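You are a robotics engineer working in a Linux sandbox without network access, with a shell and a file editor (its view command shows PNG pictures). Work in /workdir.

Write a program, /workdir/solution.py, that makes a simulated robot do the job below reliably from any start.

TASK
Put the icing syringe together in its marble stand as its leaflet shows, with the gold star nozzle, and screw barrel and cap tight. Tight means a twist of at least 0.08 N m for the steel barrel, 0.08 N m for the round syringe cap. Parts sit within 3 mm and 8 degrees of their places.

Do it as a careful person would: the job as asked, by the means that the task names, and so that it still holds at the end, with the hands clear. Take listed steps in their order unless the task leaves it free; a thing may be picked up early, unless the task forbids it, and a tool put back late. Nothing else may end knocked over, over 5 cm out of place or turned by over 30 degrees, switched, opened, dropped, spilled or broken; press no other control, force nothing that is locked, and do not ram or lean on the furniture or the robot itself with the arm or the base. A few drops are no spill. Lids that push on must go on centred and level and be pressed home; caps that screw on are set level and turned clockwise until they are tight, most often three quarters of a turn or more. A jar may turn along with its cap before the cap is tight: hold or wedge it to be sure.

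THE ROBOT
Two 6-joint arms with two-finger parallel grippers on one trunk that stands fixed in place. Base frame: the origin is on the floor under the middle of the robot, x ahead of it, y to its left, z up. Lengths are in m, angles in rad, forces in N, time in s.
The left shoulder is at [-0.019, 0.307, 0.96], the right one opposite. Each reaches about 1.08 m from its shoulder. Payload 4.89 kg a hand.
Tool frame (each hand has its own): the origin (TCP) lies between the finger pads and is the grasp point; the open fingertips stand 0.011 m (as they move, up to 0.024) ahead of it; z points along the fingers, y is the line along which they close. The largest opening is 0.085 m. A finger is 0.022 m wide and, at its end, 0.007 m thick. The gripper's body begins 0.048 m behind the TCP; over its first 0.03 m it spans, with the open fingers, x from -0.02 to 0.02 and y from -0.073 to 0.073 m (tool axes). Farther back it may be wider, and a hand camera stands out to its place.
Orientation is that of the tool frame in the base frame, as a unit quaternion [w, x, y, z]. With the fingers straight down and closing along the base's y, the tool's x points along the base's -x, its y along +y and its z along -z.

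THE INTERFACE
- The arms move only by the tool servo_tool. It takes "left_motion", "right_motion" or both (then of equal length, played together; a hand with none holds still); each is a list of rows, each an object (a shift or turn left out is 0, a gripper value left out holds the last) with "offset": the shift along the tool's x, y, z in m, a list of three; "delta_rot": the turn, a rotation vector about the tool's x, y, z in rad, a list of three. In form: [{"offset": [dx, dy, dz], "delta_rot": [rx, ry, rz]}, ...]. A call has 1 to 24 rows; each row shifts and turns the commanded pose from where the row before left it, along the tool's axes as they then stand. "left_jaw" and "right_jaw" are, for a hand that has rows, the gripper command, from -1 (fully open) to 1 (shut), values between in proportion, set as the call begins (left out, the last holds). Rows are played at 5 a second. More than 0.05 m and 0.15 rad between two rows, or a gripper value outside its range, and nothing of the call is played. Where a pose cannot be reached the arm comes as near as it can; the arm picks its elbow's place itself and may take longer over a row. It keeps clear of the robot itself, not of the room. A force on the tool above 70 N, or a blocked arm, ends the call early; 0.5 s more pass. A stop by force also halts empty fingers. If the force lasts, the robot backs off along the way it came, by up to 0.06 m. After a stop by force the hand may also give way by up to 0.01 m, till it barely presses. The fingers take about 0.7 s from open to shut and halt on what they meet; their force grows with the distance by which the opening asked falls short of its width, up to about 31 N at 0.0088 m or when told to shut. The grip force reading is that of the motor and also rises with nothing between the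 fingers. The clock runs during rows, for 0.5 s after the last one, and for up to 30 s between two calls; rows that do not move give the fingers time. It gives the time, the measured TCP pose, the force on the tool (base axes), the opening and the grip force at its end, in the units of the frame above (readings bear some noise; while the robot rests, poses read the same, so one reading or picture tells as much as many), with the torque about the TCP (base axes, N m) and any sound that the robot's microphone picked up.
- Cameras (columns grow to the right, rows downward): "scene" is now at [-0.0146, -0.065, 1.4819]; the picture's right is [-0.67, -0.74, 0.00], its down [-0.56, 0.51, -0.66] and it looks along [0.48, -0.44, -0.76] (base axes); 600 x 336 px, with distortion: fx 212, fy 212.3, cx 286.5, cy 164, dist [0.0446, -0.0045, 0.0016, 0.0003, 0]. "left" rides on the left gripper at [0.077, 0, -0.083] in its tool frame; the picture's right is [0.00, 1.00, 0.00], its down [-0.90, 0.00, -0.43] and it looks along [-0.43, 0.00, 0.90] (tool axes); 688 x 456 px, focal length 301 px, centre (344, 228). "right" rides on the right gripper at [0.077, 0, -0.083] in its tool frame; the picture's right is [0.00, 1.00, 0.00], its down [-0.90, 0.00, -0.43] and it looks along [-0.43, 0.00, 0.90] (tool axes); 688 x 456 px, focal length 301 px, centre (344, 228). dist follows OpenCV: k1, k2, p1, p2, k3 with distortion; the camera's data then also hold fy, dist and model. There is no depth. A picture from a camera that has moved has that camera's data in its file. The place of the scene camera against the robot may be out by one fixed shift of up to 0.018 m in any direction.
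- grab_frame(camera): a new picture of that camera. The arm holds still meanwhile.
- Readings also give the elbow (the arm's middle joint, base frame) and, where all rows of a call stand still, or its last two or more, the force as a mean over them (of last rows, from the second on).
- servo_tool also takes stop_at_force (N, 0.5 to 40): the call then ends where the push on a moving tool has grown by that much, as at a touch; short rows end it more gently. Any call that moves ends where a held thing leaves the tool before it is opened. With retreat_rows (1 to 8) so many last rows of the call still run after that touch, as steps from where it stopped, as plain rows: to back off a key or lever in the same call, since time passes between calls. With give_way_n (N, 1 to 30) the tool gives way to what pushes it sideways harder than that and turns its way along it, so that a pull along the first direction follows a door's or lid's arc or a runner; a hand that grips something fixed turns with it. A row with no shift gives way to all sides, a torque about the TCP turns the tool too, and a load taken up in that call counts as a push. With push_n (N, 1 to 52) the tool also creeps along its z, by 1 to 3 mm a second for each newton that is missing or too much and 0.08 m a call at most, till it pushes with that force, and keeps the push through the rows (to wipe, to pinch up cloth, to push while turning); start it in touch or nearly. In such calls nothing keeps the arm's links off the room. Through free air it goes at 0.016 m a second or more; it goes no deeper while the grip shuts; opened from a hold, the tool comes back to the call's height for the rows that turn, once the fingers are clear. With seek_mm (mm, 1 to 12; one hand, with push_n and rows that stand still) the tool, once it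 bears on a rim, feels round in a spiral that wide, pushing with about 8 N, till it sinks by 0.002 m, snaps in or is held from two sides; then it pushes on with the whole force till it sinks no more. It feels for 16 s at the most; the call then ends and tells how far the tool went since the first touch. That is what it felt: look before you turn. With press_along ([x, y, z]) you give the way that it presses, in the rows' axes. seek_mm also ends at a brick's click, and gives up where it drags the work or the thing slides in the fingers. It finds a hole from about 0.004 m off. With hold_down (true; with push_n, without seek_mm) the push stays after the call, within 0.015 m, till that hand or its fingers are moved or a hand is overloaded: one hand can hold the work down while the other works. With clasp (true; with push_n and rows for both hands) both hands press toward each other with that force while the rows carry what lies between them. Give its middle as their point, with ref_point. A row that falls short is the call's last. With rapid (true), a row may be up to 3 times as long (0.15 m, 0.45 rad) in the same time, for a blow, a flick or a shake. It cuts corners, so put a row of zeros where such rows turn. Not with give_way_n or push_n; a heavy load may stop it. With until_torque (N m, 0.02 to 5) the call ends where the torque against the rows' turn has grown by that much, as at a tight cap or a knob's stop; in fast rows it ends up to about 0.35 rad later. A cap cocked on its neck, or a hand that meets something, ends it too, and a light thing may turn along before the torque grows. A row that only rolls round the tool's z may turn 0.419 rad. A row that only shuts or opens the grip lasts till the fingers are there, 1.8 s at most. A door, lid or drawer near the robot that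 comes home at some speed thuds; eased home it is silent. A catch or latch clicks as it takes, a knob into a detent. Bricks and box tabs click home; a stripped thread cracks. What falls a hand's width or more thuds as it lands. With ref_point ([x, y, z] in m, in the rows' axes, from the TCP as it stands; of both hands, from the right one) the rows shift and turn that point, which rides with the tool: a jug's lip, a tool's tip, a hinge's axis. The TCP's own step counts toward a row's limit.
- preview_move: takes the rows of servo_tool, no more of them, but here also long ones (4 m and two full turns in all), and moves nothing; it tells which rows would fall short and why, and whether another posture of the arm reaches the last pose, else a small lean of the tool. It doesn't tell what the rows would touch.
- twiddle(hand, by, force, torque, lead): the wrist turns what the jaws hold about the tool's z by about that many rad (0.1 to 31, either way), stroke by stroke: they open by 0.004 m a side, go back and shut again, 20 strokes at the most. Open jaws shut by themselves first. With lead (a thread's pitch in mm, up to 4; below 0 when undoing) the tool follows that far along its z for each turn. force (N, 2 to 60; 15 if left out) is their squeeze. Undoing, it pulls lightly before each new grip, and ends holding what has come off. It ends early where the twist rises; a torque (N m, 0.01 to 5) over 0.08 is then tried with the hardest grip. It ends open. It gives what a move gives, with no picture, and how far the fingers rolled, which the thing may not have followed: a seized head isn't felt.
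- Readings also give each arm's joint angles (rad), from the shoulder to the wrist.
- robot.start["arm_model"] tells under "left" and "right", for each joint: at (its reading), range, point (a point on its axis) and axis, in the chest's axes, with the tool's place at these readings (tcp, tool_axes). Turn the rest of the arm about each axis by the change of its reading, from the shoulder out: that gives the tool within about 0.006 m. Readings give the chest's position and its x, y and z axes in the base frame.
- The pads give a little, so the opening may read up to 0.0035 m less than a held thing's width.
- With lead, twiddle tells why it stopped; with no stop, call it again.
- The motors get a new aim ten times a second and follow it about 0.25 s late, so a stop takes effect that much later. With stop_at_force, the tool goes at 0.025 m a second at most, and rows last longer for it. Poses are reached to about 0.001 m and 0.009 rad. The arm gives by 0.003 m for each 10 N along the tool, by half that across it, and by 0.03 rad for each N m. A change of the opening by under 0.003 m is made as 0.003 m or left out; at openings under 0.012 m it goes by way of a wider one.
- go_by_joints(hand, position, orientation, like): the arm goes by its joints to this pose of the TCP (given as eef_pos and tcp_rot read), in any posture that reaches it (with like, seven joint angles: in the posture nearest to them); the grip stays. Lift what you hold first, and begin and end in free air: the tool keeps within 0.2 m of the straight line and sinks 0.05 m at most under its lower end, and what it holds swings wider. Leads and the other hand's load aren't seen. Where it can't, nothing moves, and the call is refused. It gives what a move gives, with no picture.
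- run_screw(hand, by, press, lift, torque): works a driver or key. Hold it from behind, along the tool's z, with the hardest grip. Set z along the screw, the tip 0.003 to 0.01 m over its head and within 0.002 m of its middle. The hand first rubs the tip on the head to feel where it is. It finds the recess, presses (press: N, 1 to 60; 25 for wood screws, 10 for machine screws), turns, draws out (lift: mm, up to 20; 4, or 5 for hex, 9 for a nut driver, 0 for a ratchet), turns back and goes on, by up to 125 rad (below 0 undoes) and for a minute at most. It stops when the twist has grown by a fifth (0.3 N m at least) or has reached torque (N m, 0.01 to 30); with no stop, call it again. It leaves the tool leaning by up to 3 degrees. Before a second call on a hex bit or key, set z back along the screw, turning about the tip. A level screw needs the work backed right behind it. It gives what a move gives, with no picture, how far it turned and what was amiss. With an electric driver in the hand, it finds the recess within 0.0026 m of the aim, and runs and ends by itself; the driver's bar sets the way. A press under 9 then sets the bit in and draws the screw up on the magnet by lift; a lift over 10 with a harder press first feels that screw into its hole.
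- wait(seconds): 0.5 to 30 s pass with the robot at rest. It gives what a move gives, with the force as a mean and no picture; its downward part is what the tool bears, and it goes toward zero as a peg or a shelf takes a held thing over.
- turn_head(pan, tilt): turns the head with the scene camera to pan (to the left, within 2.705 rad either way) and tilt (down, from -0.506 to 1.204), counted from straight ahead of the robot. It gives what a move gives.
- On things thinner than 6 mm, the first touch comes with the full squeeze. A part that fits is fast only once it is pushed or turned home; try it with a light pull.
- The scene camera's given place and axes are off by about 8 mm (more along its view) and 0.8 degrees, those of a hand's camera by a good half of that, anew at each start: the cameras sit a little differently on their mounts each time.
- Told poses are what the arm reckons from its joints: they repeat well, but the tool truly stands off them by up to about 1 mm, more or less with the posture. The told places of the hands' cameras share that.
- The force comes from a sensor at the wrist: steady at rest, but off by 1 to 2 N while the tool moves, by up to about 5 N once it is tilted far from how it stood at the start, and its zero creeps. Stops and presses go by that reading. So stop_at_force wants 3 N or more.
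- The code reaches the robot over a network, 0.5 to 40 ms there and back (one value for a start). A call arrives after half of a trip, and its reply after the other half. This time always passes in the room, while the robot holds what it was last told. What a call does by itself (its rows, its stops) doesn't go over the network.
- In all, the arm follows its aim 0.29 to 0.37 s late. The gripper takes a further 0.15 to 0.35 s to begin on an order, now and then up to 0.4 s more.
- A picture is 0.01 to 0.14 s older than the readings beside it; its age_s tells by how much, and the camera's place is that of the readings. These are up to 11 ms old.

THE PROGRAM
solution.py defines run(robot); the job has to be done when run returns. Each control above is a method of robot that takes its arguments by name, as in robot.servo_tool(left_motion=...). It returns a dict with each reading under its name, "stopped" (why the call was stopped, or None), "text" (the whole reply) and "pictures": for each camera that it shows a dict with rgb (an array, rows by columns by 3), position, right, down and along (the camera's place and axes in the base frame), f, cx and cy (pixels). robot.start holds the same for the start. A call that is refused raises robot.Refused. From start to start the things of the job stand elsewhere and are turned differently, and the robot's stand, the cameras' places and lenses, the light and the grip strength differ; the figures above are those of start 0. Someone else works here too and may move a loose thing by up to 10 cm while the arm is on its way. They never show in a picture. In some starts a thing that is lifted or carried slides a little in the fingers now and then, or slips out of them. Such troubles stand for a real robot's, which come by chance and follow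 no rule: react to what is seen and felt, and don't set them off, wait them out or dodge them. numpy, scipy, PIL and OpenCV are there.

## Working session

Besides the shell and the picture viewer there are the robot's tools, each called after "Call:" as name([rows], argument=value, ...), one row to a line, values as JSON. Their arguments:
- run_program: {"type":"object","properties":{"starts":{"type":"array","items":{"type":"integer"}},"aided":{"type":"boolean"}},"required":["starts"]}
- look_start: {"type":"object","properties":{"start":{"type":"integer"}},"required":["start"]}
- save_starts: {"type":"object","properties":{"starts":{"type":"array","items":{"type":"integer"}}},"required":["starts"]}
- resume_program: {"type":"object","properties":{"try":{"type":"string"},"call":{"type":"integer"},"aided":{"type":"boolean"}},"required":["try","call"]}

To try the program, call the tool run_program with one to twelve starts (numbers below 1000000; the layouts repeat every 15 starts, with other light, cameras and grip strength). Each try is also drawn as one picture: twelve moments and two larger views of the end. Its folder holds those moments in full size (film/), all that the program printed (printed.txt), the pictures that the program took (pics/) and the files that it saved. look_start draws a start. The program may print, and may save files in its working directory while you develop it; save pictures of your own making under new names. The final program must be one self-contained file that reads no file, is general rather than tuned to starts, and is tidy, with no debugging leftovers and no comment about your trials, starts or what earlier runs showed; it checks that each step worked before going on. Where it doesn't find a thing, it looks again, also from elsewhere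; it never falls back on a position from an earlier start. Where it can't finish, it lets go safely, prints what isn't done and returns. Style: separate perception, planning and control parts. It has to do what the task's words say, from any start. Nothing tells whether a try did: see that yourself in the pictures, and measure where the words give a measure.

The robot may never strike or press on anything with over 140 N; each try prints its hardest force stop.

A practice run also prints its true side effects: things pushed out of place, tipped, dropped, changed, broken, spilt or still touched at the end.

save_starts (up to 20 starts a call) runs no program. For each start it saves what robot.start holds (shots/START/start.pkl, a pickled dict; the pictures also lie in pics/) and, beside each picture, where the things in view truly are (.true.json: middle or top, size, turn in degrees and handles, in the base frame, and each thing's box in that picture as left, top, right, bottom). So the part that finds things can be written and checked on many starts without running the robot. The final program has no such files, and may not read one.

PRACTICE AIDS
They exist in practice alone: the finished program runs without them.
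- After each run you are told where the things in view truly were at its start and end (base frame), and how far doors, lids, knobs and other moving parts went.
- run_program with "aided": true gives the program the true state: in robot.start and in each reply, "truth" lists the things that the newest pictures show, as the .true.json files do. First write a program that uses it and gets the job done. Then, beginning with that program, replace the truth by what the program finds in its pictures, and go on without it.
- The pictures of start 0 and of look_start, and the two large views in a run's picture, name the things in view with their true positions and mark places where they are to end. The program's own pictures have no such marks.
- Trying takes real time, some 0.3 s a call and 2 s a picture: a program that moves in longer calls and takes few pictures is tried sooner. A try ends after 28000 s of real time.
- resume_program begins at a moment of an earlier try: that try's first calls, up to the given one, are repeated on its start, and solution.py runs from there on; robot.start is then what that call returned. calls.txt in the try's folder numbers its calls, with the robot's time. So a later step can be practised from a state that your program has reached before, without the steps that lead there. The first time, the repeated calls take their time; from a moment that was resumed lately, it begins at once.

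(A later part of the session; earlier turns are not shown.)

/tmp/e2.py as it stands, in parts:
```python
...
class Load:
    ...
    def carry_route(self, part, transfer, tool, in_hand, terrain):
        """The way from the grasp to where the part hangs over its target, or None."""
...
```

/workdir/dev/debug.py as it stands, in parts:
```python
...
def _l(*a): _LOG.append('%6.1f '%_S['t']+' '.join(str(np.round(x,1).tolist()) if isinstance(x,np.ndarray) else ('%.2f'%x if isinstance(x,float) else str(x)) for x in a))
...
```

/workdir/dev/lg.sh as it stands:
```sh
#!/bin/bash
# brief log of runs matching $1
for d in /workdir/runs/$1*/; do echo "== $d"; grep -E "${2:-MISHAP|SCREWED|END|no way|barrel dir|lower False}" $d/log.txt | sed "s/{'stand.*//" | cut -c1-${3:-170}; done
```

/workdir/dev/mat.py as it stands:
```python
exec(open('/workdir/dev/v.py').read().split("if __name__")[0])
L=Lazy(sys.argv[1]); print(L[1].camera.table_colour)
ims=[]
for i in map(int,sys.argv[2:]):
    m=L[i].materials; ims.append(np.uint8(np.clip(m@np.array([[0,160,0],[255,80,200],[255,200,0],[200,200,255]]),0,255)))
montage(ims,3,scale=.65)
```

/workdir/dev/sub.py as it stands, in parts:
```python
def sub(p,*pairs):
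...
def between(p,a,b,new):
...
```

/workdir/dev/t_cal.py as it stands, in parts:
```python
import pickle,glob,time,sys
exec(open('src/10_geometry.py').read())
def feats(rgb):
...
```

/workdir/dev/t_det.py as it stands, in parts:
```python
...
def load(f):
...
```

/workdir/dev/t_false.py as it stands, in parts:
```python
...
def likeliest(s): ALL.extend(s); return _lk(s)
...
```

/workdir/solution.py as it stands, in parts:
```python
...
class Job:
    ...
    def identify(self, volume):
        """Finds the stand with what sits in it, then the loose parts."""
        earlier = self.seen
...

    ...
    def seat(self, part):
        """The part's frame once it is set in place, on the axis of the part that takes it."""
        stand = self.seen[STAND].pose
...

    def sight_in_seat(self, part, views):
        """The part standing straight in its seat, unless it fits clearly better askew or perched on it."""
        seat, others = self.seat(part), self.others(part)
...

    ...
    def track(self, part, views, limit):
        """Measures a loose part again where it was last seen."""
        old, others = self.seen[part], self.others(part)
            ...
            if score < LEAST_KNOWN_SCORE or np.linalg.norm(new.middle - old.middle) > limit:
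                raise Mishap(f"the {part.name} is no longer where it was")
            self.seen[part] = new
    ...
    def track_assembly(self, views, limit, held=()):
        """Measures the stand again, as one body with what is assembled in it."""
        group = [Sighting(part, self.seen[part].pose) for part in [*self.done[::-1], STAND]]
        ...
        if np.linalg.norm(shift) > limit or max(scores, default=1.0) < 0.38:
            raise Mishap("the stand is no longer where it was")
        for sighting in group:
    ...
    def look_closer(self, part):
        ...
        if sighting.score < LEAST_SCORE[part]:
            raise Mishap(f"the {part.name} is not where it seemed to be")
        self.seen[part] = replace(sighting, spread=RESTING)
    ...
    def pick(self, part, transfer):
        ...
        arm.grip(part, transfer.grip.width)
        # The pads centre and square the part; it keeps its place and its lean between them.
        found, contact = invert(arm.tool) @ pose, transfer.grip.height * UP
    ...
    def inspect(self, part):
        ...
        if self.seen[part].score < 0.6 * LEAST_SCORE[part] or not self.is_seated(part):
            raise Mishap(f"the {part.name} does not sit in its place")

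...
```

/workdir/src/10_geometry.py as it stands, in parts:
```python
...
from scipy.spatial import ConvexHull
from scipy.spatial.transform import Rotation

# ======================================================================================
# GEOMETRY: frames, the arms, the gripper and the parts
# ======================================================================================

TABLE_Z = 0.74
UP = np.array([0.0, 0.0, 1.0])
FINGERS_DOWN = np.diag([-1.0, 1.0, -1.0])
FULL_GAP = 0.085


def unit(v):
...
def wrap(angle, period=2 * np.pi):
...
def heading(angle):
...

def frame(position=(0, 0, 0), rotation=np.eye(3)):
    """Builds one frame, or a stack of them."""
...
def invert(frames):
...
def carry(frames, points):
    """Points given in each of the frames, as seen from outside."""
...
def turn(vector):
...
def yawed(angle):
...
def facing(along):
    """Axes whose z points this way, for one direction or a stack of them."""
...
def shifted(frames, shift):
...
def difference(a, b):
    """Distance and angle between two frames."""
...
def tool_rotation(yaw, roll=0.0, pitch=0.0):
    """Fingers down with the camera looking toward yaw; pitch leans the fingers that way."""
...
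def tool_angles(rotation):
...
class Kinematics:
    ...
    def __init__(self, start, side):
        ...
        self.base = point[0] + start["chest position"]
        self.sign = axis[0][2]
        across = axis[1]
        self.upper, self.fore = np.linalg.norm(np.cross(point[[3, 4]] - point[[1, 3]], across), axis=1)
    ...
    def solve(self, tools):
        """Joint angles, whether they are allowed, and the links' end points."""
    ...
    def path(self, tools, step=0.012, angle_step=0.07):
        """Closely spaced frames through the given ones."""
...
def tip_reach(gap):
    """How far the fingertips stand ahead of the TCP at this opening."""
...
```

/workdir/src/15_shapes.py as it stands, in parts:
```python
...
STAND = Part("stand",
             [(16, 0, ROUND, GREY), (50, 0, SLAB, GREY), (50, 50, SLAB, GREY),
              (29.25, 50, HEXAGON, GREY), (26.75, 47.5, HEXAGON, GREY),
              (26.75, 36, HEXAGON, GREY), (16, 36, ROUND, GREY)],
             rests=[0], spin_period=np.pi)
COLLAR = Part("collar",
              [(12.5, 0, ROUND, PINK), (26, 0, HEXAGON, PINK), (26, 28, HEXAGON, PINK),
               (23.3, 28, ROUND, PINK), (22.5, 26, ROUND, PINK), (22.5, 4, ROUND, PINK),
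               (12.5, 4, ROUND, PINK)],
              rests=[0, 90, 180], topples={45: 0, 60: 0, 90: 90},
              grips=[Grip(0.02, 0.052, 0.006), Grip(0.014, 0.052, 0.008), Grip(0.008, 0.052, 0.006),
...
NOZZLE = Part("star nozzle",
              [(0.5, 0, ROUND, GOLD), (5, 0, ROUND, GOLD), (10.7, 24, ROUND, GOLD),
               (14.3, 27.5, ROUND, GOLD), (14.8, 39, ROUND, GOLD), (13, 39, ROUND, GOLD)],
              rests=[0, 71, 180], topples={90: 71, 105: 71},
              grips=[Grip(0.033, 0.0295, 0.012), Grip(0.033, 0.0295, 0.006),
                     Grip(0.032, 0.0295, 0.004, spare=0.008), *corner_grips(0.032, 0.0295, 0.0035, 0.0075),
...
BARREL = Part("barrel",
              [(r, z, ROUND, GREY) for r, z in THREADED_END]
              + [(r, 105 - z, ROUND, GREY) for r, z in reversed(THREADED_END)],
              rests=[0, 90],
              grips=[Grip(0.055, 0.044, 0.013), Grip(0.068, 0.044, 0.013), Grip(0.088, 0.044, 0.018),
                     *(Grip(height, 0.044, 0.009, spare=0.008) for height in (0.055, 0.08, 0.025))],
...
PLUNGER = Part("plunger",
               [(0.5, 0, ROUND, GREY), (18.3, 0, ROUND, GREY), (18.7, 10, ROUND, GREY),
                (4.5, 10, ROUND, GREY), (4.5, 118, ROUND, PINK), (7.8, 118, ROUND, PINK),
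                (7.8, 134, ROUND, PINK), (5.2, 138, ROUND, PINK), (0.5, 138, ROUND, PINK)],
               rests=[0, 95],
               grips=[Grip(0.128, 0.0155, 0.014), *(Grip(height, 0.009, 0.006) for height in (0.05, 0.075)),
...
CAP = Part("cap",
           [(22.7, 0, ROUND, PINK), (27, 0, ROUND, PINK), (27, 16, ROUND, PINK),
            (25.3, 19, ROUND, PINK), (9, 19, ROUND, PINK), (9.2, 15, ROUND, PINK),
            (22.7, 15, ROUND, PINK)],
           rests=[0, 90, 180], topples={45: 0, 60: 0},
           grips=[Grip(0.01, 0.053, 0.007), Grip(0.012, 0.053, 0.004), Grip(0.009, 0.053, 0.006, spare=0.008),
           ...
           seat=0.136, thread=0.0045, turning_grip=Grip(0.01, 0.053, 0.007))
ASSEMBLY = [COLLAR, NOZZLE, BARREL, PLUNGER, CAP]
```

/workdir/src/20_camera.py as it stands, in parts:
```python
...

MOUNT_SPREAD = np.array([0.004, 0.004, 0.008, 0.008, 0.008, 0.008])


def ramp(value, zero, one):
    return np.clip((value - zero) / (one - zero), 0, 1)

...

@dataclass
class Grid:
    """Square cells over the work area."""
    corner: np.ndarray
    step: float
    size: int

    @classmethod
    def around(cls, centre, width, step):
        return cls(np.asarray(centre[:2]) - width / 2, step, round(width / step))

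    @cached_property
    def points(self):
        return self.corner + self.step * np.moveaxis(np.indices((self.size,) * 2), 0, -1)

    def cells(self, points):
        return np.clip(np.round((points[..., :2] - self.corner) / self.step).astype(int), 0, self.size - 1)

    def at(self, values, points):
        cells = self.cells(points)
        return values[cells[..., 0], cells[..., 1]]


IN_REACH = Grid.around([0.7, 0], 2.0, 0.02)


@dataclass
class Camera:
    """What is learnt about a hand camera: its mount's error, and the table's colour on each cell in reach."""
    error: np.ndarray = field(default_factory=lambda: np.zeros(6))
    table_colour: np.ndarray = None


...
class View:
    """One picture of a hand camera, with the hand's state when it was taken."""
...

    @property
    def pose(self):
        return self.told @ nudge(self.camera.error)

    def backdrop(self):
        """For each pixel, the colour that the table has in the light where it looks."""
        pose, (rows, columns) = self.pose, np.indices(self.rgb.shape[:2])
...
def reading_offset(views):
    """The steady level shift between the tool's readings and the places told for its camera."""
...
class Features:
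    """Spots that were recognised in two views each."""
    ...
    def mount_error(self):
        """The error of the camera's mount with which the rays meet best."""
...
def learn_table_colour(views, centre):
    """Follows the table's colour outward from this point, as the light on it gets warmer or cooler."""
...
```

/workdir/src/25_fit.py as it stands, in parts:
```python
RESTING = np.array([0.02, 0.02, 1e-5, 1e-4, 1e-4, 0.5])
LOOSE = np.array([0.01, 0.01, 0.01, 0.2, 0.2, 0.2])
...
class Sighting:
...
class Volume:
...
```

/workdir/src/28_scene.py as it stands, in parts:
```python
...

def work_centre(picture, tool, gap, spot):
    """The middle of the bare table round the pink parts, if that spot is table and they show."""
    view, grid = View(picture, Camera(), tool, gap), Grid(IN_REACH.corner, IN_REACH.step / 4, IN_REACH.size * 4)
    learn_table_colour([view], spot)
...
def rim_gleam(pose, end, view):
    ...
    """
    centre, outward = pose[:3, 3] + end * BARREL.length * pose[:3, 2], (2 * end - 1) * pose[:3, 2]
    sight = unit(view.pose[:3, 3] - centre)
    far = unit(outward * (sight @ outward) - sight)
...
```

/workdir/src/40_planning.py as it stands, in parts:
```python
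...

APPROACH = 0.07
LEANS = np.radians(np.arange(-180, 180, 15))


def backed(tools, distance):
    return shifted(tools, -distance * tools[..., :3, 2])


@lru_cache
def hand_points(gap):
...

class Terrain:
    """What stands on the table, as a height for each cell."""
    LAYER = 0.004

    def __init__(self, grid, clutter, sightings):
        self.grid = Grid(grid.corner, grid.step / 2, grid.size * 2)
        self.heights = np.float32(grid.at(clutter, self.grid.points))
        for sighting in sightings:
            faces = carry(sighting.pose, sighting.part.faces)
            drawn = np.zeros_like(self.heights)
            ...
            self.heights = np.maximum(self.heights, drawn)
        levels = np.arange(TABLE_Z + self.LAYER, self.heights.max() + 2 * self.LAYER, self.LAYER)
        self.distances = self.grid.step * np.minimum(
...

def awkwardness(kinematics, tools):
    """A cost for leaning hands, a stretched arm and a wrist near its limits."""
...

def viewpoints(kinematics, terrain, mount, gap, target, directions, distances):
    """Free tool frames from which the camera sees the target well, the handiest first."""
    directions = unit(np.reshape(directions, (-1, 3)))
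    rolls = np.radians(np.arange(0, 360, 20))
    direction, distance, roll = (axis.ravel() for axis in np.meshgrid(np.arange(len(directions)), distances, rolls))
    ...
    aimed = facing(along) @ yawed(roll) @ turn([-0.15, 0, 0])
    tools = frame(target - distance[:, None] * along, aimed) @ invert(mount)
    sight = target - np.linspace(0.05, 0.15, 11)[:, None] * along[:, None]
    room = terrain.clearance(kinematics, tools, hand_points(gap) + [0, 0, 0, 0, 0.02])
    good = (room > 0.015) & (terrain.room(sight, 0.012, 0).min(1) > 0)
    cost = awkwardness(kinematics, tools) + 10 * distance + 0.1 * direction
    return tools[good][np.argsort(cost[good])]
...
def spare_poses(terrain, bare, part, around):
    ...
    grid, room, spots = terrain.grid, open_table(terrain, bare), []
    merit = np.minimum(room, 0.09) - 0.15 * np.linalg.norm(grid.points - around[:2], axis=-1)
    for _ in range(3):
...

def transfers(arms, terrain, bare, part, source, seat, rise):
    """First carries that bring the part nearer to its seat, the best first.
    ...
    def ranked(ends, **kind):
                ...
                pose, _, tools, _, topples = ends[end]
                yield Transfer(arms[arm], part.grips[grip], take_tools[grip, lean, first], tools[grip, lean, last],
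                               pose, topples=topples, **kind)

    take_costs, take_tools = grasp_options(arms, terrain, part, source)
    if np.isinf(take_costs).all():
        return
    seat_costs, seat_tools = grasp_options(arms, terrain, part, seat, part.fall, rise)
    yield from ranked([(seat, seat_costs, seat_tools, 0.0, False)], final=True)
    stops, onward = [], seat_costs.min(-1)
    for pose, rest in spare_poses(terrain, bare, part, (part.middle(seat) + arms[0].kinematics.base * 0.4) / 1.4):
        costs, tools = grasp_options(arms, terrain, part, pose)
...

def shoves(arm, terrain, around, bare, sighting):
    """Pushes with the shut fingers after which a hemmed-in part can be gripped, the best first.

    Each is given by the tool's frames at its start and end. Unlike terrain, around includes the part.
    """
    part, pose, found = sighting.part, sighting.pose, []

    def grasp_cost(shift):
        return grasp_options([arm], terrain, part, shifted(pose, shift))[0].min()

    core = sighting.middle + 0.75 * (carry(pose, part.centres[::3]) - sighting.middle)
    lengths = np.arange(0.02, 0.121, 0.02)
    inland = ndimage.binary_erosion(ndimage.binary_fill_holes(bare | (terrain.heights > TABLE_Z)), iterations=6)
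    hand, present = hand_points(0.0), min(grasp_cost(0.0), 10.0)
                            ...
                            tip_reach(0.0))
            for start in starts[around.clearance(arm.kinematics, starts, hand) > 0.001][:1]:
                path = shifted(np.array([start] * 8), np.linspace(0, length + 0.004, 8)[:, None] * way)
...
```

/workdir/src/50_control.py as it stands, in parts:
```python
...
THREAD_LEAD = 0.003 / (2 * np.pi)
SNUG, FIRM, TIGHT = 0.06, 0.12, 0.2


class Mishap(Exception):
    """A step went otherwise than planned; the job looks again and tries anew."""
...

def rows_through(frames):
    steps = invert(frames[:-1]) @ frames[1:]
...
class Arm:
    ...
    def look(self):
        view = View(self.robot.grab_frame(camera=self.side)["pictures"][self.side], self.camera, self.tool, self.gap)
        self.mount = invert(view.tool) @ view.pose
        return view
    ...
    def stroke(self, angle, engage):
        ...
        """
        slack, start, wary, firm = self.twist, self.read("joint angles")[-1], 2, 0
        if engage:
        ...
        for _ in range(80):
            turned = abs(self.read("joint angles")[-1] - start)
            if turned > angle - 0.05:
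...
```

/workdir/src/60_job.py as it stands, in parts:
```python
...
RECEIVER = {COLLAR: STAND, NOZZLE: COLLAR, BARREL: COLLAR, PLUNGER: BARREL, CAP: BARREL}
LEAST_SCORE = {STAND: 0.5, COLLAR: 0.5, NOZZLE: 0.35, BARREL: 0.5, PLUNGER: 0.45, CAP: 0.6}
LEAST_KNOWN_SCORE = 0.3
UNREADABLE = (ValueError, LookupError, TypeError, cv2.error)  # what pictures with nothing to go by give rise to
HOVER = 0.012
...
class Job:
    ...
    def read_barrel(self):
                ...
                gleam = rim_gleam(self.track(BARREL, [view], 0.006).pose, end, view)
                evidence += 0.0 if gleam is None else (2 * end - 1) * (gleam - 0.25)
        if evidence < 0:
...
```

```bash
cd /workdir; cat > /tmp/e.py <<'E'
exec(open('/workdir/dev/sub.py').read())
sub('src/60_job.py',("(gleam - 0.25)","(gleam - CHAMFER_GLEAM)"),("NOZZLE: 0.35, BARREL","NOZZLE: 0.27, BARREL"),("LEAST_KNOWN_SCORE = 0.3\n","LEAST_KNOWN_SCORE = 0.27\nCHAMFER_GLEAM = 0.19\n"))
E
python3 /tmp/e.py; cat > dev/flip.py <<'E'

# ---- barrel read the wrong way once (development only) ----
_rb=Job.read_barrel
def _fl(self):
    _rb(self)
    if not _S.get('flipped'): _S['flipped']=1; self.seen[BARREL].pose=self.seen[BARREL].pose@END_OVER_END; _l('FORCED FLIP')
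Job.read_barrel=_fl
E
./build.sh debug flip
```

```text
1984 solution.py
```

Call:
run_program(starts=[87,76,78], aided=true)

```text
start 87: the program ran to its end; ended at 664 s after 330 calls; force stops 0; side effects: none; picture: runs/024_start87/film.png
truly, at the start (base frame, m): marble syringe stand middle [0.629, -0.519, 0.765], turned -155.0 degrees; six-sided collar middle [0.637, -0.4, 0.754], turned -89.0 degrees; star nozzle middle [0.514, -0.348, 0.759], turned -157.0 degrees; plunger middle [0.68, -0.668, 0.809], turned -174.0 degrees; steel barrel middle [0.469, -0.497, 0.762], turned 109.0 degrees; round syringe cap middle [0.505, -0.663, 0.749], turned 129.0 degrees; hulled strawberry middle [0.465, -0.771, 0.761], turned -90.0 degrees; plain nozzle middle [0.685, -0.31, 0.767], turned -90.0 degrees; nozzle block middle [0.655, -0.31, 0.758], turned -90.0 degrees; hulled strawberry middle [0.525, -0.771, 0.761], turned 120.0 degrees; hulled strawberry middle [0.465, -0.825, 0.761], turned -20.0 degrees; hulled strawberry middle [0.525, -0.825, 0.761], turned -170.0 degrees; strawberry plate middle [0.495, -0.825, 0.744], turned -90.0 degrees
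truly, at the end (base frame, m): marble syringe stand middle [0.629, -0.519, 0.765], turned -155.0 degrees; six-sided collar middle [0.629, -0.519, 0.79], turned 22.0 degrees; star nozzle middle [0.629, -0.52, 0.771], turned -168.0 degrees; plunger middle [0.629, -0.519, 0.86], turned -175.0 degrees; steel barrel middle [0.629, -0.519, 0.833], turned -140.0 degrees; round syringe cap middle [0.629, -0.519, 0.881], turned -51.0 degrees; icing syringe leaflet middle [0.874, -0.563, 0.873], turned -87.0 degrees; plain nozzle middle [0.685, -0.31, 0.767], turned -90.0 degrees; nozzle block middle [0.655, -0.31, 0.758], turned -90.0 degrees; hulled strawberry middle [0.525, -0.771, 0.761], turned 120.0 degrees; small red velvet cake middle [0.67, -0.835, 0.787], turned -90.0 degrees; hulled strawberry middle [0.465, -0.771, 0.761], turned -90.0 degrees; hulled strawberry middle [0.525, -0.825, 0.761], turned -170.0 degrees; strawberry plate middle [0.495, -0.825, 0.744], turned -90.0 degrees; hulled strawberry middle [0.465, -0.825, 0.761], turned -20.0 degrees
The syringe is assembled; barrel and cap are tight.

start 76: the program ran to its end; ended at 731 s after 371 calls; force stops 0; side effects: none; picture: runs/024_start76/film.png
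truly, at the start (base frame, m): marble syringe stand middle [0.865, -0.089, 0.765], turned -70.0 degrees; six-sided collar middle [0.708, -0.323, 0.754], turned 32.0 degrees; star nozzle middle [0.774, 0.085, 0.759], turned 133.0 degrees; plunger middle [0.796, -0.276, 0.809], turned -147.0 degrees; steel barrel middle [0.581, -0.091, 0.762], turned 179.0 degrees; round syringe cap middle [0.647, -0.173, 0.749], turned 137.0 degrees; plain nozzle middle [0.668, 0.088, 0.767], turned -45.0 degrees; nozzle block middle [0.647, 0.067, 0.758], turned -45.0 degrees; icing syringe leaflet middle [0.978, 0.09, 0.873], turned -43.0 degrees
truly, at the end (base frame, m): marble syringe stand middle [0.865, -0.089, 0.765], turned -70.0 degrees; six-sided collar middle [0.865, -0.089, 0.79], turned 47.0 degrees; star nozzle middle [0.865, -0.089, 0.771], turned 110.0 degrees; plunger middle [0.865, -0.088, 0.86], turned -156.0 degrees; steel barrel middle [0.865, -0.089, 0.833], turned -92.0 degrees; round syringe cap middle [0.865, -0.089, 0.881], turned -32.0 degrees; icing syringe leaflet middle [0.978, 0.09, 0.873], turned -43.0 degrees; plain nozzle middle [0.668, 0.088, 0.767], turned -45.0 degrees; nozzle block middle [0.647, 0.067, 0.758], turned -45.0 degrees; small red velvet cake middle [1.029, -0.293, 0.787], turned -45.0 degrees; hulled strawberry middle [0.881, -0.351, 0.761], turned 165.0 degrees; strawberry plate middle [0.898, -0.41, 0.744], turned -45.0 degrees
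Looking again: the barrel is no longer where it was.
The syringe is assembled; barrel and cap are tight.

start 78: the program ran to its end; ended at 773 s after 398 calls; force stops 0; side effects: none; picture: runs/024_start78/film.png
truly, at the start (base frame, m): marble syringe stand middle [0.653, -0.517, 0.765], turned -94.0 degrees; six-sided collar middle [0.515, -0.518, 0.754], turned -11.0 degrees; star nozzle middle [0.515, -0.378, 0.759], turned 64.0 degrees; plunger middle [0.779, -0.626, 0.809], turned 44.0 degrees; steel barrel middle [0.78, -0.473, 0.762], turned -60.0 degrees; round syringe cap middle [0.505, -0.63, 0.749], turned 165.0 degrees; nozzle block middle [0.705, -0.36, 0.758], turned -90.0 degrees; plain nozzle middle [0.735, -0.36, 0.767], turned -90.0 degrees
truly, at the end (base frame, m): marble syringe stand middle [0.653, -0.517, 0.765], turned -95.0 degrees; six-sided collar middle [0.653, -0.517, 0.79], turned 22.0 degrees; star nozzle middle [0.653, -0.517, 0.771], turned 41.0 degrees; plunger middle [0.654, -0.517, 0.86], turned 43.0 degrees; steel barrel middle [0.653, -0.517, 0.833], turned -51.0 degrees; round syringe cap middle [0.653, -0.517, 0.881], turned -31.0 degrees; plain nozzle middle [0.735, -0.36, 0.767], turned -90.0 degrees; nozzle block middle [0.705, -0.36, 0.758], turned -90.0 degrees; icing syringe leaflet middle [0.946, -0.535, 0.873], turned -90.0 degrees; hulled strawberry middle [0.575, -0.821, 0.761], turned 120.0 degrees; hulled strawberry middle [0.515, -0.821, 0.761], turned -90.0 degrees
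Looking again: the barrel is no longer where it was.
Looking again: the cap is no longer where it was.
The syringe is assembled; barrel and cap are tight.
```

```bash
cd /workdir; dev/lg.sh 024 "MISHAP|FLIP|TRANSFER barrel|SCREWED|inseat barrel [23]|lower False" 150
```

```text
== /workdir/runs/024_start76/
 136.8 FORCED FLIP
 146.4 TRANSFER barrel right g0 final [-0.8, 0.0, -30.0] [-10.2, 0.0, 60.0]
 175.4 inseat barrel 2 0.64 off [0.1, 0.1, -6.6] tilt 0.00 err [-0.5, -0.9, -1.1] 180
 289.7 SCREWED False
 302.9 inseat barrel 2 0.62 off [0.4, -0.0, -5.2] tilt 0.00 err [0.1, -1.1, 0.3] 180
 312.5 TRANSFER barrel right g0 to t90 [-11.0, 0.0, 60.0] [-90.0, 0.0, -30.0]
 344.2 TRANSFER barrel right g0 final [90.0, -0.0, -30.0] [-10.8, 0.0, 60.0]
 348.5 MISHAP in pick barrel the barrel is no longer where it was TRUE [0.725, -0.073, 0.762] 90
 429.4 TRANSFER barrel right g0 final [89.8, -0.0, -30.0] [-10.7, 0.0, 60.0]
 463.6 inseat barrel 2 0.68 off [0.3, 0.5, -0.1] tilt 0.00 err [-1.0, -0.4, 0.4] 0
 546.6 SCREWED True
 556.1 inseat barrel 2 0.64 off [0.6, -0.1, -4.4] tilt 0.00 err [-0.9, -0.2, 0.1] 0
 720.9 SCREWED True
== /workdir/runs/024_start78/
 134.5 FORCED FLIP
 138.8 TRANSFER barrel right g0 final [120.3, -0.0, -15.0] [71.2, -0.0, 75.0]
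 180.7 inseat barrel 2 0.62 off [-0.5, -0.6, -5.8] tilt 0.00 err [-0.4, -0.4, -0.3] 180
 302.2 SCREWED False
 309.1 inseat barrel 2 0.60 off [0.3, -1.1, -6.4] tilt 0.00 err [-0.8, 0.3, -0.9] 180
 315.1 TRANSFER barrel right g0 to t90 [11.3, 0.0, 60.0] [-45.0, 0.0, -30.0]
 340.9 TRANSFER barrel right g0 final [-45.0, 0.0, 30.0] [41.3, -0.0, -60.0]
 340.9 MISHAP in pick barrel the barrel is no longer where it was TRUE [0.698, -0.732, 0.762] 90
 413.9 TRANSFER barrel right g0 final [-45.3, -0.0, 30.0] [41.2, -0.0, -60.0]
 451.6 inseat barrel 2 0.70 off [-0.4, -0.6, 0.7] tilt 0.00 err [-0.2, -0.3, 1.2] 0
 538.8 SCREWED True
 550.5 inseat barrel 2 0.68 off [-0.2, 0.3, -3.4] tilt 0.00 err [-0.3, 0.5, 1.1] 0
 596.6 MISHAP in pick cap the cap is no longer where it was TRUE [0.458, -0.71, 0.749] 0
 760.9 SCREWED True
== /workdir/runs/024_start87/
 140.9 FORCED FLIP
 150.0 TRANSFER barrel right g0 final [-71.5, 0.0, -30.0] [-35.7, 0.0, 60.0]
 184.8 inseat barrel 2 0.64 off [0.1, -0.7, -5.4] tilt 0.00 err [-1.1, 0.8, 0.1] 180
 305.4 SCREWED False
 312.3 inseat barrel 2 0.65 off [-0.3, -0.3, -5.5] tilt 0.00 err [-0.7, 0.2, 0.0] 180
 316.9 TRANSFER barrel right g0 to t90 [-35.8, 0.0, 60.0] [-90.0, 0.0, -30.0]
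 351.1 TRANSFER barrel right g0 final [90.0, 0.0, -30.0] [-35.7, 0.0, 60.0]
 387.9 inseat barrel 2 0.71 off [-0.5, -0.2, -0.8] tilt 0.00 err [-0.8, 0.2, -0.3] 0
 477.1 SCREWED True
 489.1 inseat barrel 2 0.66 off [-0.3, 0.3, -4.7] tilt 0.00 err [-0.6, 0.8, -0.2] 0
 652.0 SCREWED True
```

View /workdir/runs/024_start87/film.png

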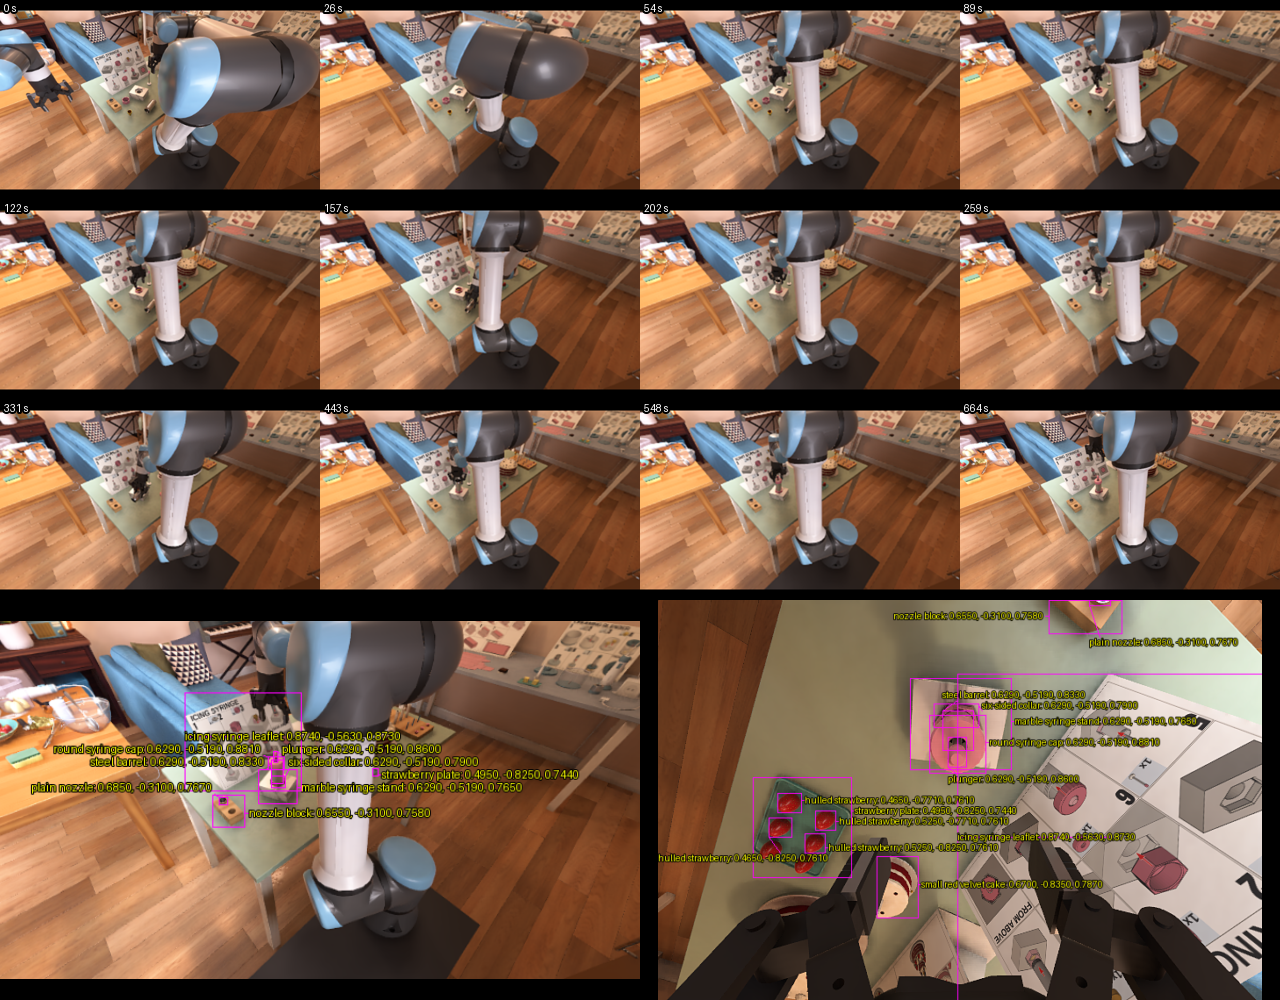

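```bash
cd /workdir; for r in 024_start76 024_start78 024_start87; do echo $r; grep -A22 "to t90" runs/$r/log.txt | grep -E "lower|MISHAP|track barrel|inhand" | cut -c1-170; python3 - <<E
import pickle,numpy as np
d=pickle.load(open('runs/$r/views.pkl','rb'))
last=None
for v in d['views']:
    t=[t for t in v['truth'] if t['name']=='steel barrel'][0]
    if 315<v['time']<420 and t['centre']!=last: print(round(v['time']),v['tag'],t['centre'],t['yaw'],t['tilt'],np.round(v['seen']['barrel'][:3,3]+.0525*v['seen']['barrel'][:3,2],3)); last=t['centre']
E
done
```

```text
024_start76
 312.5 track barrel pick bar 0.85 [-2.3, -0.4, 0.3] at [861.7, -88.4]
 318.0 track barrel pick bar 0.88 [-1.4, -0.4, 0.3] at [862.6, -88.4]
 320.1 inhand barrel 0.30 d [2.4, -0.1, 1.6] rot [-0.0, 0.1, 0.0] true [-0.5, 0.5, 1.3]
 328.9 inhand barrel 0.76 d [-3.0, -0.2, -1.5] rot [-0.0, 0.0, 0.0] true [-2.6, 0.4, -0.4]
 332.6 lower True foot-target [0.3, 0.3, 0.7] F [1.9, 2.0, 1.6]
 344.2 track barrel pick bar 0.31 [-9.1, -2.8, -0.1] at [716.9, -75.8]
 348.5 MISHAP in pick barrel the barrel is no longer where it was TRUE [0.725, -0.073, 0.762] 90
 411.3 track barrel read_bar 0.62 [-0.5, -1.4, -0.1] at [724.5, -74.4]
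 418.6 track barrel read_bar 0.72 [-0.4, -0.1, -0.1] at [724.6, -73.1]
318 pick barrel [0.864, -0.088, 0.832] -73.0 180 [ 0.862 -0.088  0.832]
329 transfer barrel [0.714, -0.076, 0.78] -180.0 90 [ 0.863 -0.088  0.832]
344 pick barrel [0.726, -0.073, 0.762] 179.0 90 [ 0.715 -0.077  0.762]
348 pick barrel [0.725, -0.073, 0.762] 180.0 90 [ 0.717 -0.076  0.762]
024_start78
 315.1 track barrel pick bar 0.75 [-2.8, 0.8, -0.9] at [651.2, -517.2]
 321.3 track barrel pick bar 0.99 [-0.6, 0.3, -0.9] at [653.4, -517.7]
 323.6 inhand barrel 0.31 d [-0.4, -0.3, -4.2] rot [-0.0, -0.0, 0.0] true [-2.0, 0.4, -0.4]
 330.7 inhand barrel 0.77 d [-1.1, 0.6, 3.3] rot [-0.0, 0.1, 0.0] true [-1.0, 1.1, 3.1]
 334.4 lower True foot-target [0.4, -0.0, -0.5] F [-2.4, -0.6, -2.0]
 340.9 MISHAP in pick barrel the barrel is no longer where it was TRUE [0.698, -0.732, 0.762] 90
 397.9 track barrel read_bar 0.59 [-1.0, 0.5, -0.1] at [697.0, -731.5]
 405.4 track barrel read_bar 0.68 [-1.7, -0.1, -0.1] at [696.3, -732.1]
 413.9 track barrel pick bar 0.61 [-0.7, 0.5, -0.1] at [697.3, -731.5]
315 pick barrel [0.654, -0.518, 0.832] 7.0 180 [ 0.653 -0.518  0.831]
324 pick barrel [0.654, -0.518, 0.833] 7.0 180 [ 0.653 -0.518  0.831]
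331 transfer barrel [0.713, -0.715, 0.782] 45.0 90 [ 0.653 -0.518  0.831]
341 pick barrel [0.698, -0.732, 0.762] 45.0 90 [ 0.711 -0.715  0.762]
024_start87
 316.9 track barrel pick bar 0.87 [-3.4, 1.5, 0.0] at [625.6, -517.5]
 322.6 track barrel pick bar 0.88 [-1.3, 0.3, 0.0] at [627.7, -518.7]
 325.0 inhand barrel 0.23 d [0.3, -0.1, 0.4] rot [-0.0, 0.1, 0.0] true [-1.8, 0.3, 1.2]
 334.1 inhand barrel 0.85 d [-1.2, 0.2, 0.4] rot [0.0, -0.2, -0.1] true [-2.1, 1.1, -0.3]
 337.6 lower True foot-target [-0.1, 0.6, 0.7] F [0.5, -1.3, 1.0]
 351.1 track barrel pick bar 0.74 [0.3, 0.8, -0.1] at [441.3, -373.2]
 355.4 track barrel pick bar 0.87 [-0.2, 0.4, -0.1] at [440.8, -373.6]
 357.6 inhand barrel 0.80 d [-0.1, -0.5, 0.2] rot [-0.0, -0.1, 0.0] true [0.4, -1.3, 0.1]
 367.8 inhand barrel 0.81 d [0.8, 0.4, 2.2] rot [-0.0, 1.0, 0.0] true [0.3, 0.8, 4.2]
 371.9 lower True foot-target [-0.1, -0.4, 0.5] F [1.3, -3.4, -2.4]
 397.7 track barrel screw ba 0.69 [-1.1, 0.5, -0.3] at [627.9, -518.5]
317 pick barrel [0.629, -0.519, 0.832] -97.0 180 [ 0.628 -0.519  0.832]
325 pick barrel [0.63, -0.518, 0.833] -97.0 180 [ 0.628 -0.519  0.832]
334 transfer barrel [0.442, -0.376, 0.78] -180.0 90 [ 0.628 -0.519  0.832]
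351 pick barrel [0.441, -0.374, 0.762] 180.0 90 [ 0.441 -0.373  0.762]
358 pick barrel [0.442, -0.374, 0.762] 180.0 90 [ 0.441 -0.374  0.762]
368 transfer barrel [0.632, -0.52, 0.867] 43.0 3 [ 0.441 -0.374  0.762]
383 inspect barrel [0.629, -0.519, 0.837] 43.0 0 [ 0.628 -0.519  0.837]
```

```bash
cd /workdir; for p in barrel cap; do grep -h -A3 "SCREWED True" runs/0{19,2}*/log.txt | grep "inseat $p" | sed 's/.*off \[[^,]*, [^,]*, \([^]]*\)\].*/\1/' | sort -n | tr '\n' ' '; echo; done; grep -h -A14 "grip cap" runs/024_start87/log.txt | tail -42 | cut -c1-150
```

```text
-6.4 -5.6 -5.4 -5.2 -4.8 -4.7 -4.7 -4.6 -4.6 -4.6 -4.6 -4.6 -4.6 -4.5 -4.5 -4.4 -4.4 -4.4 -4.4 -4.3 -4.3 -4.3 -4.2 -4.2 -4.2 -4.2 -4.1 -4.1 -3.9 -3.9 -3.8 -3.7 -3.4 -3.4 -2.9 
-5.5 -4.8 -4.4 -4.4 -4.3 -4.2 -4.2 -4.1 -4.1 -4.1 -4.1 -4.1 -4.0 -4.0 -4.0 -4.0 -4.0 -4.0 -3.9 -3.8 -3.8 -3.8 -3.8 -3.7 -3.7 -3.7 -3.7 -3.6 -3.5 -3.5 -3.2 -2.9 
 538.4 grip cap g 53.2 F [-0.4, -0.4, -0.1] tw 0.010
 538.4 inhand cap 0.89 d [0.1, 0.2, 0.0] rot [-0.0, -0.0, 0.0] true [-0.6, -0.2, -0.5]
 542.4 inhand cap 0.76 d [0.1, -0.4, 0.6] rot [0.0, -0.0, 0.0] true [-0.3, -0.6, 0.5]
 542.4 assembly transfer cap | and 0.93 [-1.0, 0.6, -0.0] | lar 0.83 [-0.9, 0.1, -0.0] | zle None [-0.9, 0.5, 0.5] | rel 0.77 [-1.2, 0.4, -0.2] | ger 
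 548.1   servo 20 stop_ stop tcp [627.9, -518.7, 904.7] F [0.4, 0.1, 0.5] tw -0.010 q6 -0.31 g 52.0 
 548.1 lower True foot-target [0.7, 0.0, 0.2] F [0.4, 0.1, 0.5]
 564.7 assembly inspect cap | and 0.91 [-0.6, 0.9, -0.0] | lar 0.82 [-0.5, 0.5, -0.0] | zle None [-0.5, 0.8, 0.5] | rel 0.70 [-0.8, 0.8, -0.2] | ger 0
 564.7 inseat cap 2 0.88 off [0.0, -0.0, 0.7] tilt 0.00 err [-0.8, 0.8, 0.2] 0
 574.6 track cap screw ca 0.91 [-0.5, 0.8, 0.2] at [628.5, -518.2]
 578.9   servo 18 stop_  tcp [628.4, -518.5, 899.1] F [-0.3, -0.6, -0.7] tw -0.010 q6 -2.80 g 69.5 
 581.0 grip cap g 53.6 F [-0.9, -1.1, -0.7] tw -0.000
 585.1   servo 13 push_+until  tcp [628.4, -518.5, 899.1] F [-1.9, -0.4, 7.0] tw 0.020 q6 -2.31 g 53.6 
 590.5   servo 24 until  tcp [628.7, -518.4, 898.5] F [-1.1, -0.6, 4.1] tw 0.030 q6 -0.86 g 53.6 
 596.0   servo 24 until  tcp [628.3, -518.8, 897.7] F [-0.6, -0.7, 2.5] tw 0.000 q6 0.58 g 53.6 
 601.8   servo 24 until  tcp [628.0, -518.8, 897.2] F [-1.1, -1.1, 2.3] tw 0.030 q6 2.02 g 53.6 
 605.3   servo 14 until  tcp [627.9, -518.6, 896.9] F [-0.1, -0.7, 0.1] tw 0.020 q6 2.80 g 53.6 
 619.3 grip cap g 54.1 F [0.4, 0.0, -0.9] tw -0.010
 620.2   step tw 0.000 q6 -2.77 F [0.4, 0.0, -0.5]
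 621.0   step tw -0.000 q6 -2.74 F [0.1, 0.0, 0.0]
 626.5   servo 24 until  tcp [628.2, -518.4, 896.0] F [-2.1, 1.3, -0.1] tw 0.021 q6 -1.30 g 54.1 
 632.9   servo 24 until  tcp [628.1, -518.5, 896.3] F [1.9, 1.8, -1.0] tw 0.010 q6 0.14 g 54.1 
 635.7   servo 24 until stop tcp [628.4, -518.8, 896.1] F [-0.4, 0.0, -0.7] tw -0.010 q6 0.72 g 54.1 
 636.5   step tw -0.000 q6 0.75 F [0.0, -0.5, -1.5]
 637.4   step tw 0.069 q6 0.78 F [-0.2, -0.6, -0.4]
 638.2   step tw 0.110 q6 0.81 F [-0.3, -0.5, -0.5]
 639.1   step tw 0.130 q6 0.84 F [-0.4, -0.1, -1.3]
 639.9   step tw 0.130 q6 0.86 F [-0.5, -0.5, -0.8]
 640.8   step tw 0.130 q6 0.88 F [-0.6, -0.5, -0.2]
 641.6   step tw 0.120 q6 0.90 F [0.3, -0.3, -0.3]
 642.5   step tw 0.129 q6 0.92 F [0.2, -0.9, -0.6]
 643.3   step tw 0.150 q6 0.94 F [-0.5, -0.4, 0.0]
```

```bash
cd /workdir; cp -r src old/src_024; cp -r dev/debug.py old/debug_024.py
cat > src/30_model.py <<'E'


def height_map(grid, clutter, sightings):
    """How high the clutter and the parts stand, on cells half as wide as the grid's."""
    fine = grid.finer(2)
    heights = np.float32(grid.at(clutter, fine.points))
    for sighting in sightings:
        faces = carry(sighting.pose, sighting.part.faces)
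        drawn = np.zeros_like(heights)
        for face in faces[np.argsort(faces[..., 2].max(1))]:
            cv2.fillConvexPoly(drawn, np.int32(fine.cells(face)[:, ::-1]), face[:, 2].max())
        heights = np.maximum(heights, drawn)
    return heights


class Scene:
    """What is known of the table: where the parts are, which are assembled, and what else stands about.

    clutter is the height of other things on each cell, and fixtures is that as first seen with no
    part missing. bare tells where the table's top shows, and inland how far its edge is.
    """

    def __init__(self, centre):
        self.centre, self.grid = centre, Grid.around(centre, 1.3, 0.005)
        self.seen, self.done = {}, []
        self.empty = np.full((self.grid.size,) * 2, TABLE_Z)
        self.clutter = self.fixtures = self.empty
        self.bare, self.inland = np.zeros(self.empty.shape, bool), np.zeros(self.empty.shape)

    @property
    def to_do(self):
        return ASSEMBLY[len(self.done):]

    @property
    def missing(self):
        return [part for part in [STAND, *self.to_do] if part not in self.seen]

    def others(self, *parts):
        return [sighting for part, sighting in self.seen.items() if part not in parts]

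    def seat(self, part):
        """The part's frame once it is set in place, on the axis of the part that takes it."""
        stand = self.seen[STAND].pose
        return frame([*self.seen[RECEIVER[part]].middle[:2], stand[2, 3] + part.seat], stand[:3, :3])

    def top(self, *parts):
        return max(self.seen[part].pose[2, 3] + part.length for part in parts)

    def is_seated(self, part):
        sighting = self.seen[part]
        off = sighting.middle - part.middle(self.seat(part))
        return (np.linalg.norm(off[:2]) < 0.005 and -0.004 - part.thread < off[2] < 0.004
                and sighting.tilt < np.radians(7))

    def add_to_assembly(self, part):
        seat = self.seat(part)
        self.seen[part] = Sighting(part, frame([*self.seen[part].middle[:2], seat[2, 3] - part.thread], seat[:3, :3]))
        self.done.append(part)

    def identify(self, volume):
        """Finds the stand with what sits in it, then the loose parts."""
        earlier = self.seen
        self.seen = {part: earlier[part] for part in [STAND, *self.done] if part in earlier}
        if not self.seen or not self.stand_is_there(volume.views):
            stand = detect(STAND, volume, [], TABLE_Z)
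            if stand is None or stand.score < LEAST_SCORE[STAND]:
                self.seen = {}
                return
            self.seen = {part: Sighting(part, shifted(stand.pose, (part.seat - part.thread) * UP))
                         for part in [STAND, *self.done]}
        for part in self.to_do:
            others, is_next = self.others(part), part is self.to_do[0]
            occupied = height_map(self.grid, self.fixtures, others)[::2, ::2]
            best = detect(part, volume, others, occupied)
            if is_next and self.fixtures is not self.empty:
                best = likeliest([best, self.sight_in_seat(part, volume.views),
                                  detect(part, volume, others, occupied, fallen=True)])
            if best and best.score >= LEAST_SCORE[part]:
                self.seen[part] = best
            elif part in earlier and not is_next:
                self.seen[part] = earlier[part]  # Still to be kept clear of; it is measured before it is taken.

    def stand_is_there(self, views):
        try:
            self.track_assembly(views, 0.01)
        except Mishap:
            return False
        return (agreement(self.seen[STAND], views, self.others(STAND)) or 0.0) > LEAST_SCORE[STAND]

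    def sight_in_seat(self, part, views):
        """The part standing straight in its seat, unless it fits clearly better askew or perched on it."""
        seat, others = self.seat(part), self.others(part)
        straight = locate(Sighting(part, seat, SEATED), views, np.outer([0, -part.thread], UP), others)
        askew = locate(Sighting(part, seat, LOOSE), views, np.outer([0, 0.006, 0.012, 0.019], UP), others)
        best = askew if askew.score > straight.score + 0.15 else straight
        best.score -= 50 * max(np.linalg.norm((best.middle - part.middle(seat))[:2]) - 0.003, 0)
        return best

    def map_table(self, volume):
        """Notes the table's extent, and the things on it that are no parts."""
        self.clutter = clutter_heights(volume, self.others(), Features(volume.views).points())
        if self.fixtures is self.empty and not self.missing:
            self.fixtures = self.clutter
        self.bare, outline = table_area(volume)
        self.inland = self.grid.step * ndimage.distance_transform_edt(outline)
        if self.seen:
            self.centre = np.mean([sighting.middle[:2] for sighting in self.others()], 0)

    def track(self, part, views, limit):
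        """Measures a loose part again where it was last seen."""
        old, others = self.seen[part], self.others(part)
        new = Sighting(part, old.pose)
        refine([new], views, (8, 5, 3, 2), others)
        score = agreement(new, views, others)
        if score is not None:
            if score < LEAST_KNOWN_SCORE or np.linalg.norm(new.middle - old.middle) > limit:
                raise Mishap(f"the {part.name} is no longer where it was")
            self.seen[part] = new
        return self.seen[part]

    def track_askew(self, part, views):
        """Measures a part that has come to lie askew or on something."""
        shifts = 0.004 * np.concatenate([np.zeros((1, 3)), np.eye(3), -np.eye(3)])
        sighting = locate(self.seen[part], views, shifts, self.others(part))
        if sighting.score < LEAST_SCORE[part]:
            raise Mishap(f"the {part.name} is not where it seemed to be")
        self.seen[part] = replace(sighting, spread=RESTING)

    def track_assembly(self, views, limit, held=()):
        """Measures the stand again, as one body with what is assembled in it."""
        group = [Sighting(part, self.seen[part].pose) for part in [*self.done[::-1], STAND]]
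        others = [*self.others(*(sighting.part for sighting in [*group, *held])), *held]
        if len(views) == 1:  # One picture tells little about the distance, so that is left as it was.
            group[0].spread, group[0].axes = ACROSS_SIGHT, facing(group[0].middle - views[0].pose[:3, 3])
        refine(group, views, (8, 5, 3, 2), others, rigid=True)
        scores = [score for sighting in group if (score := agreement(sighting, views, others + group)) is not None]
        shift = group[0].middle - self.seen[group[0].part].middle
        if np.linalg.norm(shift) > limit or max(scores, default=1.0) < 0.38:
            raise Mishap("the stand is no longer where it was")
        for sighting in group:
            self.seen[sighting.part] = Sighting(sighting.part, shifted(sighting.pose, -shift * UP))

    def check_seated(self, part, views):
        """Measures the assembly, and makes sure that the part sits in its place on it."""
        self.seen[part] = Sighting(part, self.seat(part))
        self.track_assembly(views, 0.01)
        self.seen[part] = self.sight_in_seat(part, views)
        if self.seen[part].score < 0.7 * LEAST_SCORE[part] or not self.is_seated(part):
            raise Mishap(f"the {part.name} does not sit in its place")


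class Load:
    """A held part: its frame in the hand, and that frame as the hand's camera shows it."""

    def __init__(self, sighting, grip, planned, view):
        """The pads centre and square the part; it keeps its place and its lean between them."""
        self.part, self.contact = sighting.part, grip.height * UP
        found = invert(view.tool) @ sighting.pose
        lean = Rotation.from_matrix(found[:3, :3] @ planned[:3, :3].T).as_rotvec() * [0, 1, 0]
        rotation = turn(lean) @ planned[:3, :3]
        self.in_hand = frame(self.contact_at(found) * [1, 0, 1] - rotation @ self.contact, rotation)
        self.shown = self.sight(self.in_hand, 0.003, view)
        self.in_hand[1, 3] += (self.shown.middle - self.part.middle(self.in_hand))[1]

    def contact_at(self, pose):
        return carry(pose, self.contact[None])[0]

    def sight(self, in_hand, slide, view):
        """The part in the tool's frame, as one picture shows it. It may have slid so far."""
        spread = IN_HAND * [1, 1, 1, *[1 if self.part.length > 0.1 else 0.01] * 3]
        shifts = [(x, 0, z) for x, z in itertools.product(np.arange(-slide, slide + 1e-4, 0.003), repeat=2)]
        sighting = locate(Sighting(self.part, view.tool @ in_hand, spread, view.tool[:3, :3]), [view], shifts)
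        return replace(sighting, pose=invert(view.tool) @ sighting.pose)

    def follow(self, view, trusting):
        """Measures how the part has slid between the pads. Gives how far.

        One picture tells little about the distance, so unless it is trusted, a small shift along
        the line of sight does not count.
        """
        before, shown = self.shown, self.sight(self.shown.pose, 0.009, view)
        if shown.score < 0.8 * before.score:
            shown = self.sight(before.pose, 0.027, view)
        old, new, eye = self.contact_at(before.pose), self.contact_at(shown.pose), view.mount[:3, 3]
        slide, across = np.linalg.norm([new - old, np.cross(new - old, unit(old - eye))], axis=1)
        if trusting or slide > 0.008 or across > 0.0016:
            self.in_hand, self.shown = shown.pose @ invert(before.pose) @ self.in_hand, shown
        return slide
E
cat > src/60_job.py <<'E'


# ======================================================================================
# THE JOB: what is done in which order, and what is done when a step goes wrong
# ======================================================================================

VIEWING_GAP = 0.07
UNREADABLE = (ValueError, LookupError, TypeError, cv2.error)  # what pictures with nothing to go by give rise to


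class Job:
    def __init__(self, robot):
        self.arms = [Arm(robot, side) for side in ("right", "left")]
        self.arm = self.scene = self.load = self.way_back = None
        self.barrel_read = False

    # ---- getting about ----

    def travel(self, goal, gap):
        """Takes the empty hand to the frame by a free way. Tells whether there was one."""
        arm = self.arm
        points = np.concatenate([hand_points(gap), hand_points(round(arm.gap, 2))])
        for corners in itertools.islice(routes(arm.kinematics, Terrain(self.scene), arm.tool, goal, points, 0.04), 4):
            if arm.can_follow(corners):
                arm.move(*corners, gap=gap)
                return True
        return False

    def rise(self):
        """Takes the hand up to where nothing on the table reaches."""
        arm = self.arm
        if arm.tool[2, 3] < SURVEY_Z - 0.01:
            goals = frames_aloft(arm.kinematics, arm.tool)
            if self.scene is None or not any(self.travel(goal, round(arm.gap, 2)) for goal in goals):
                arm.move(shifted(arm.tool, 0.05 * UP), *goals[:1])

    def use(self, arm):
        """Parks the other arm at its side, and works with this one from here on."""
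        if arm is not self.arm:
            self.arm = next(other for other in self.arms if other is not arm)
            self.rise()
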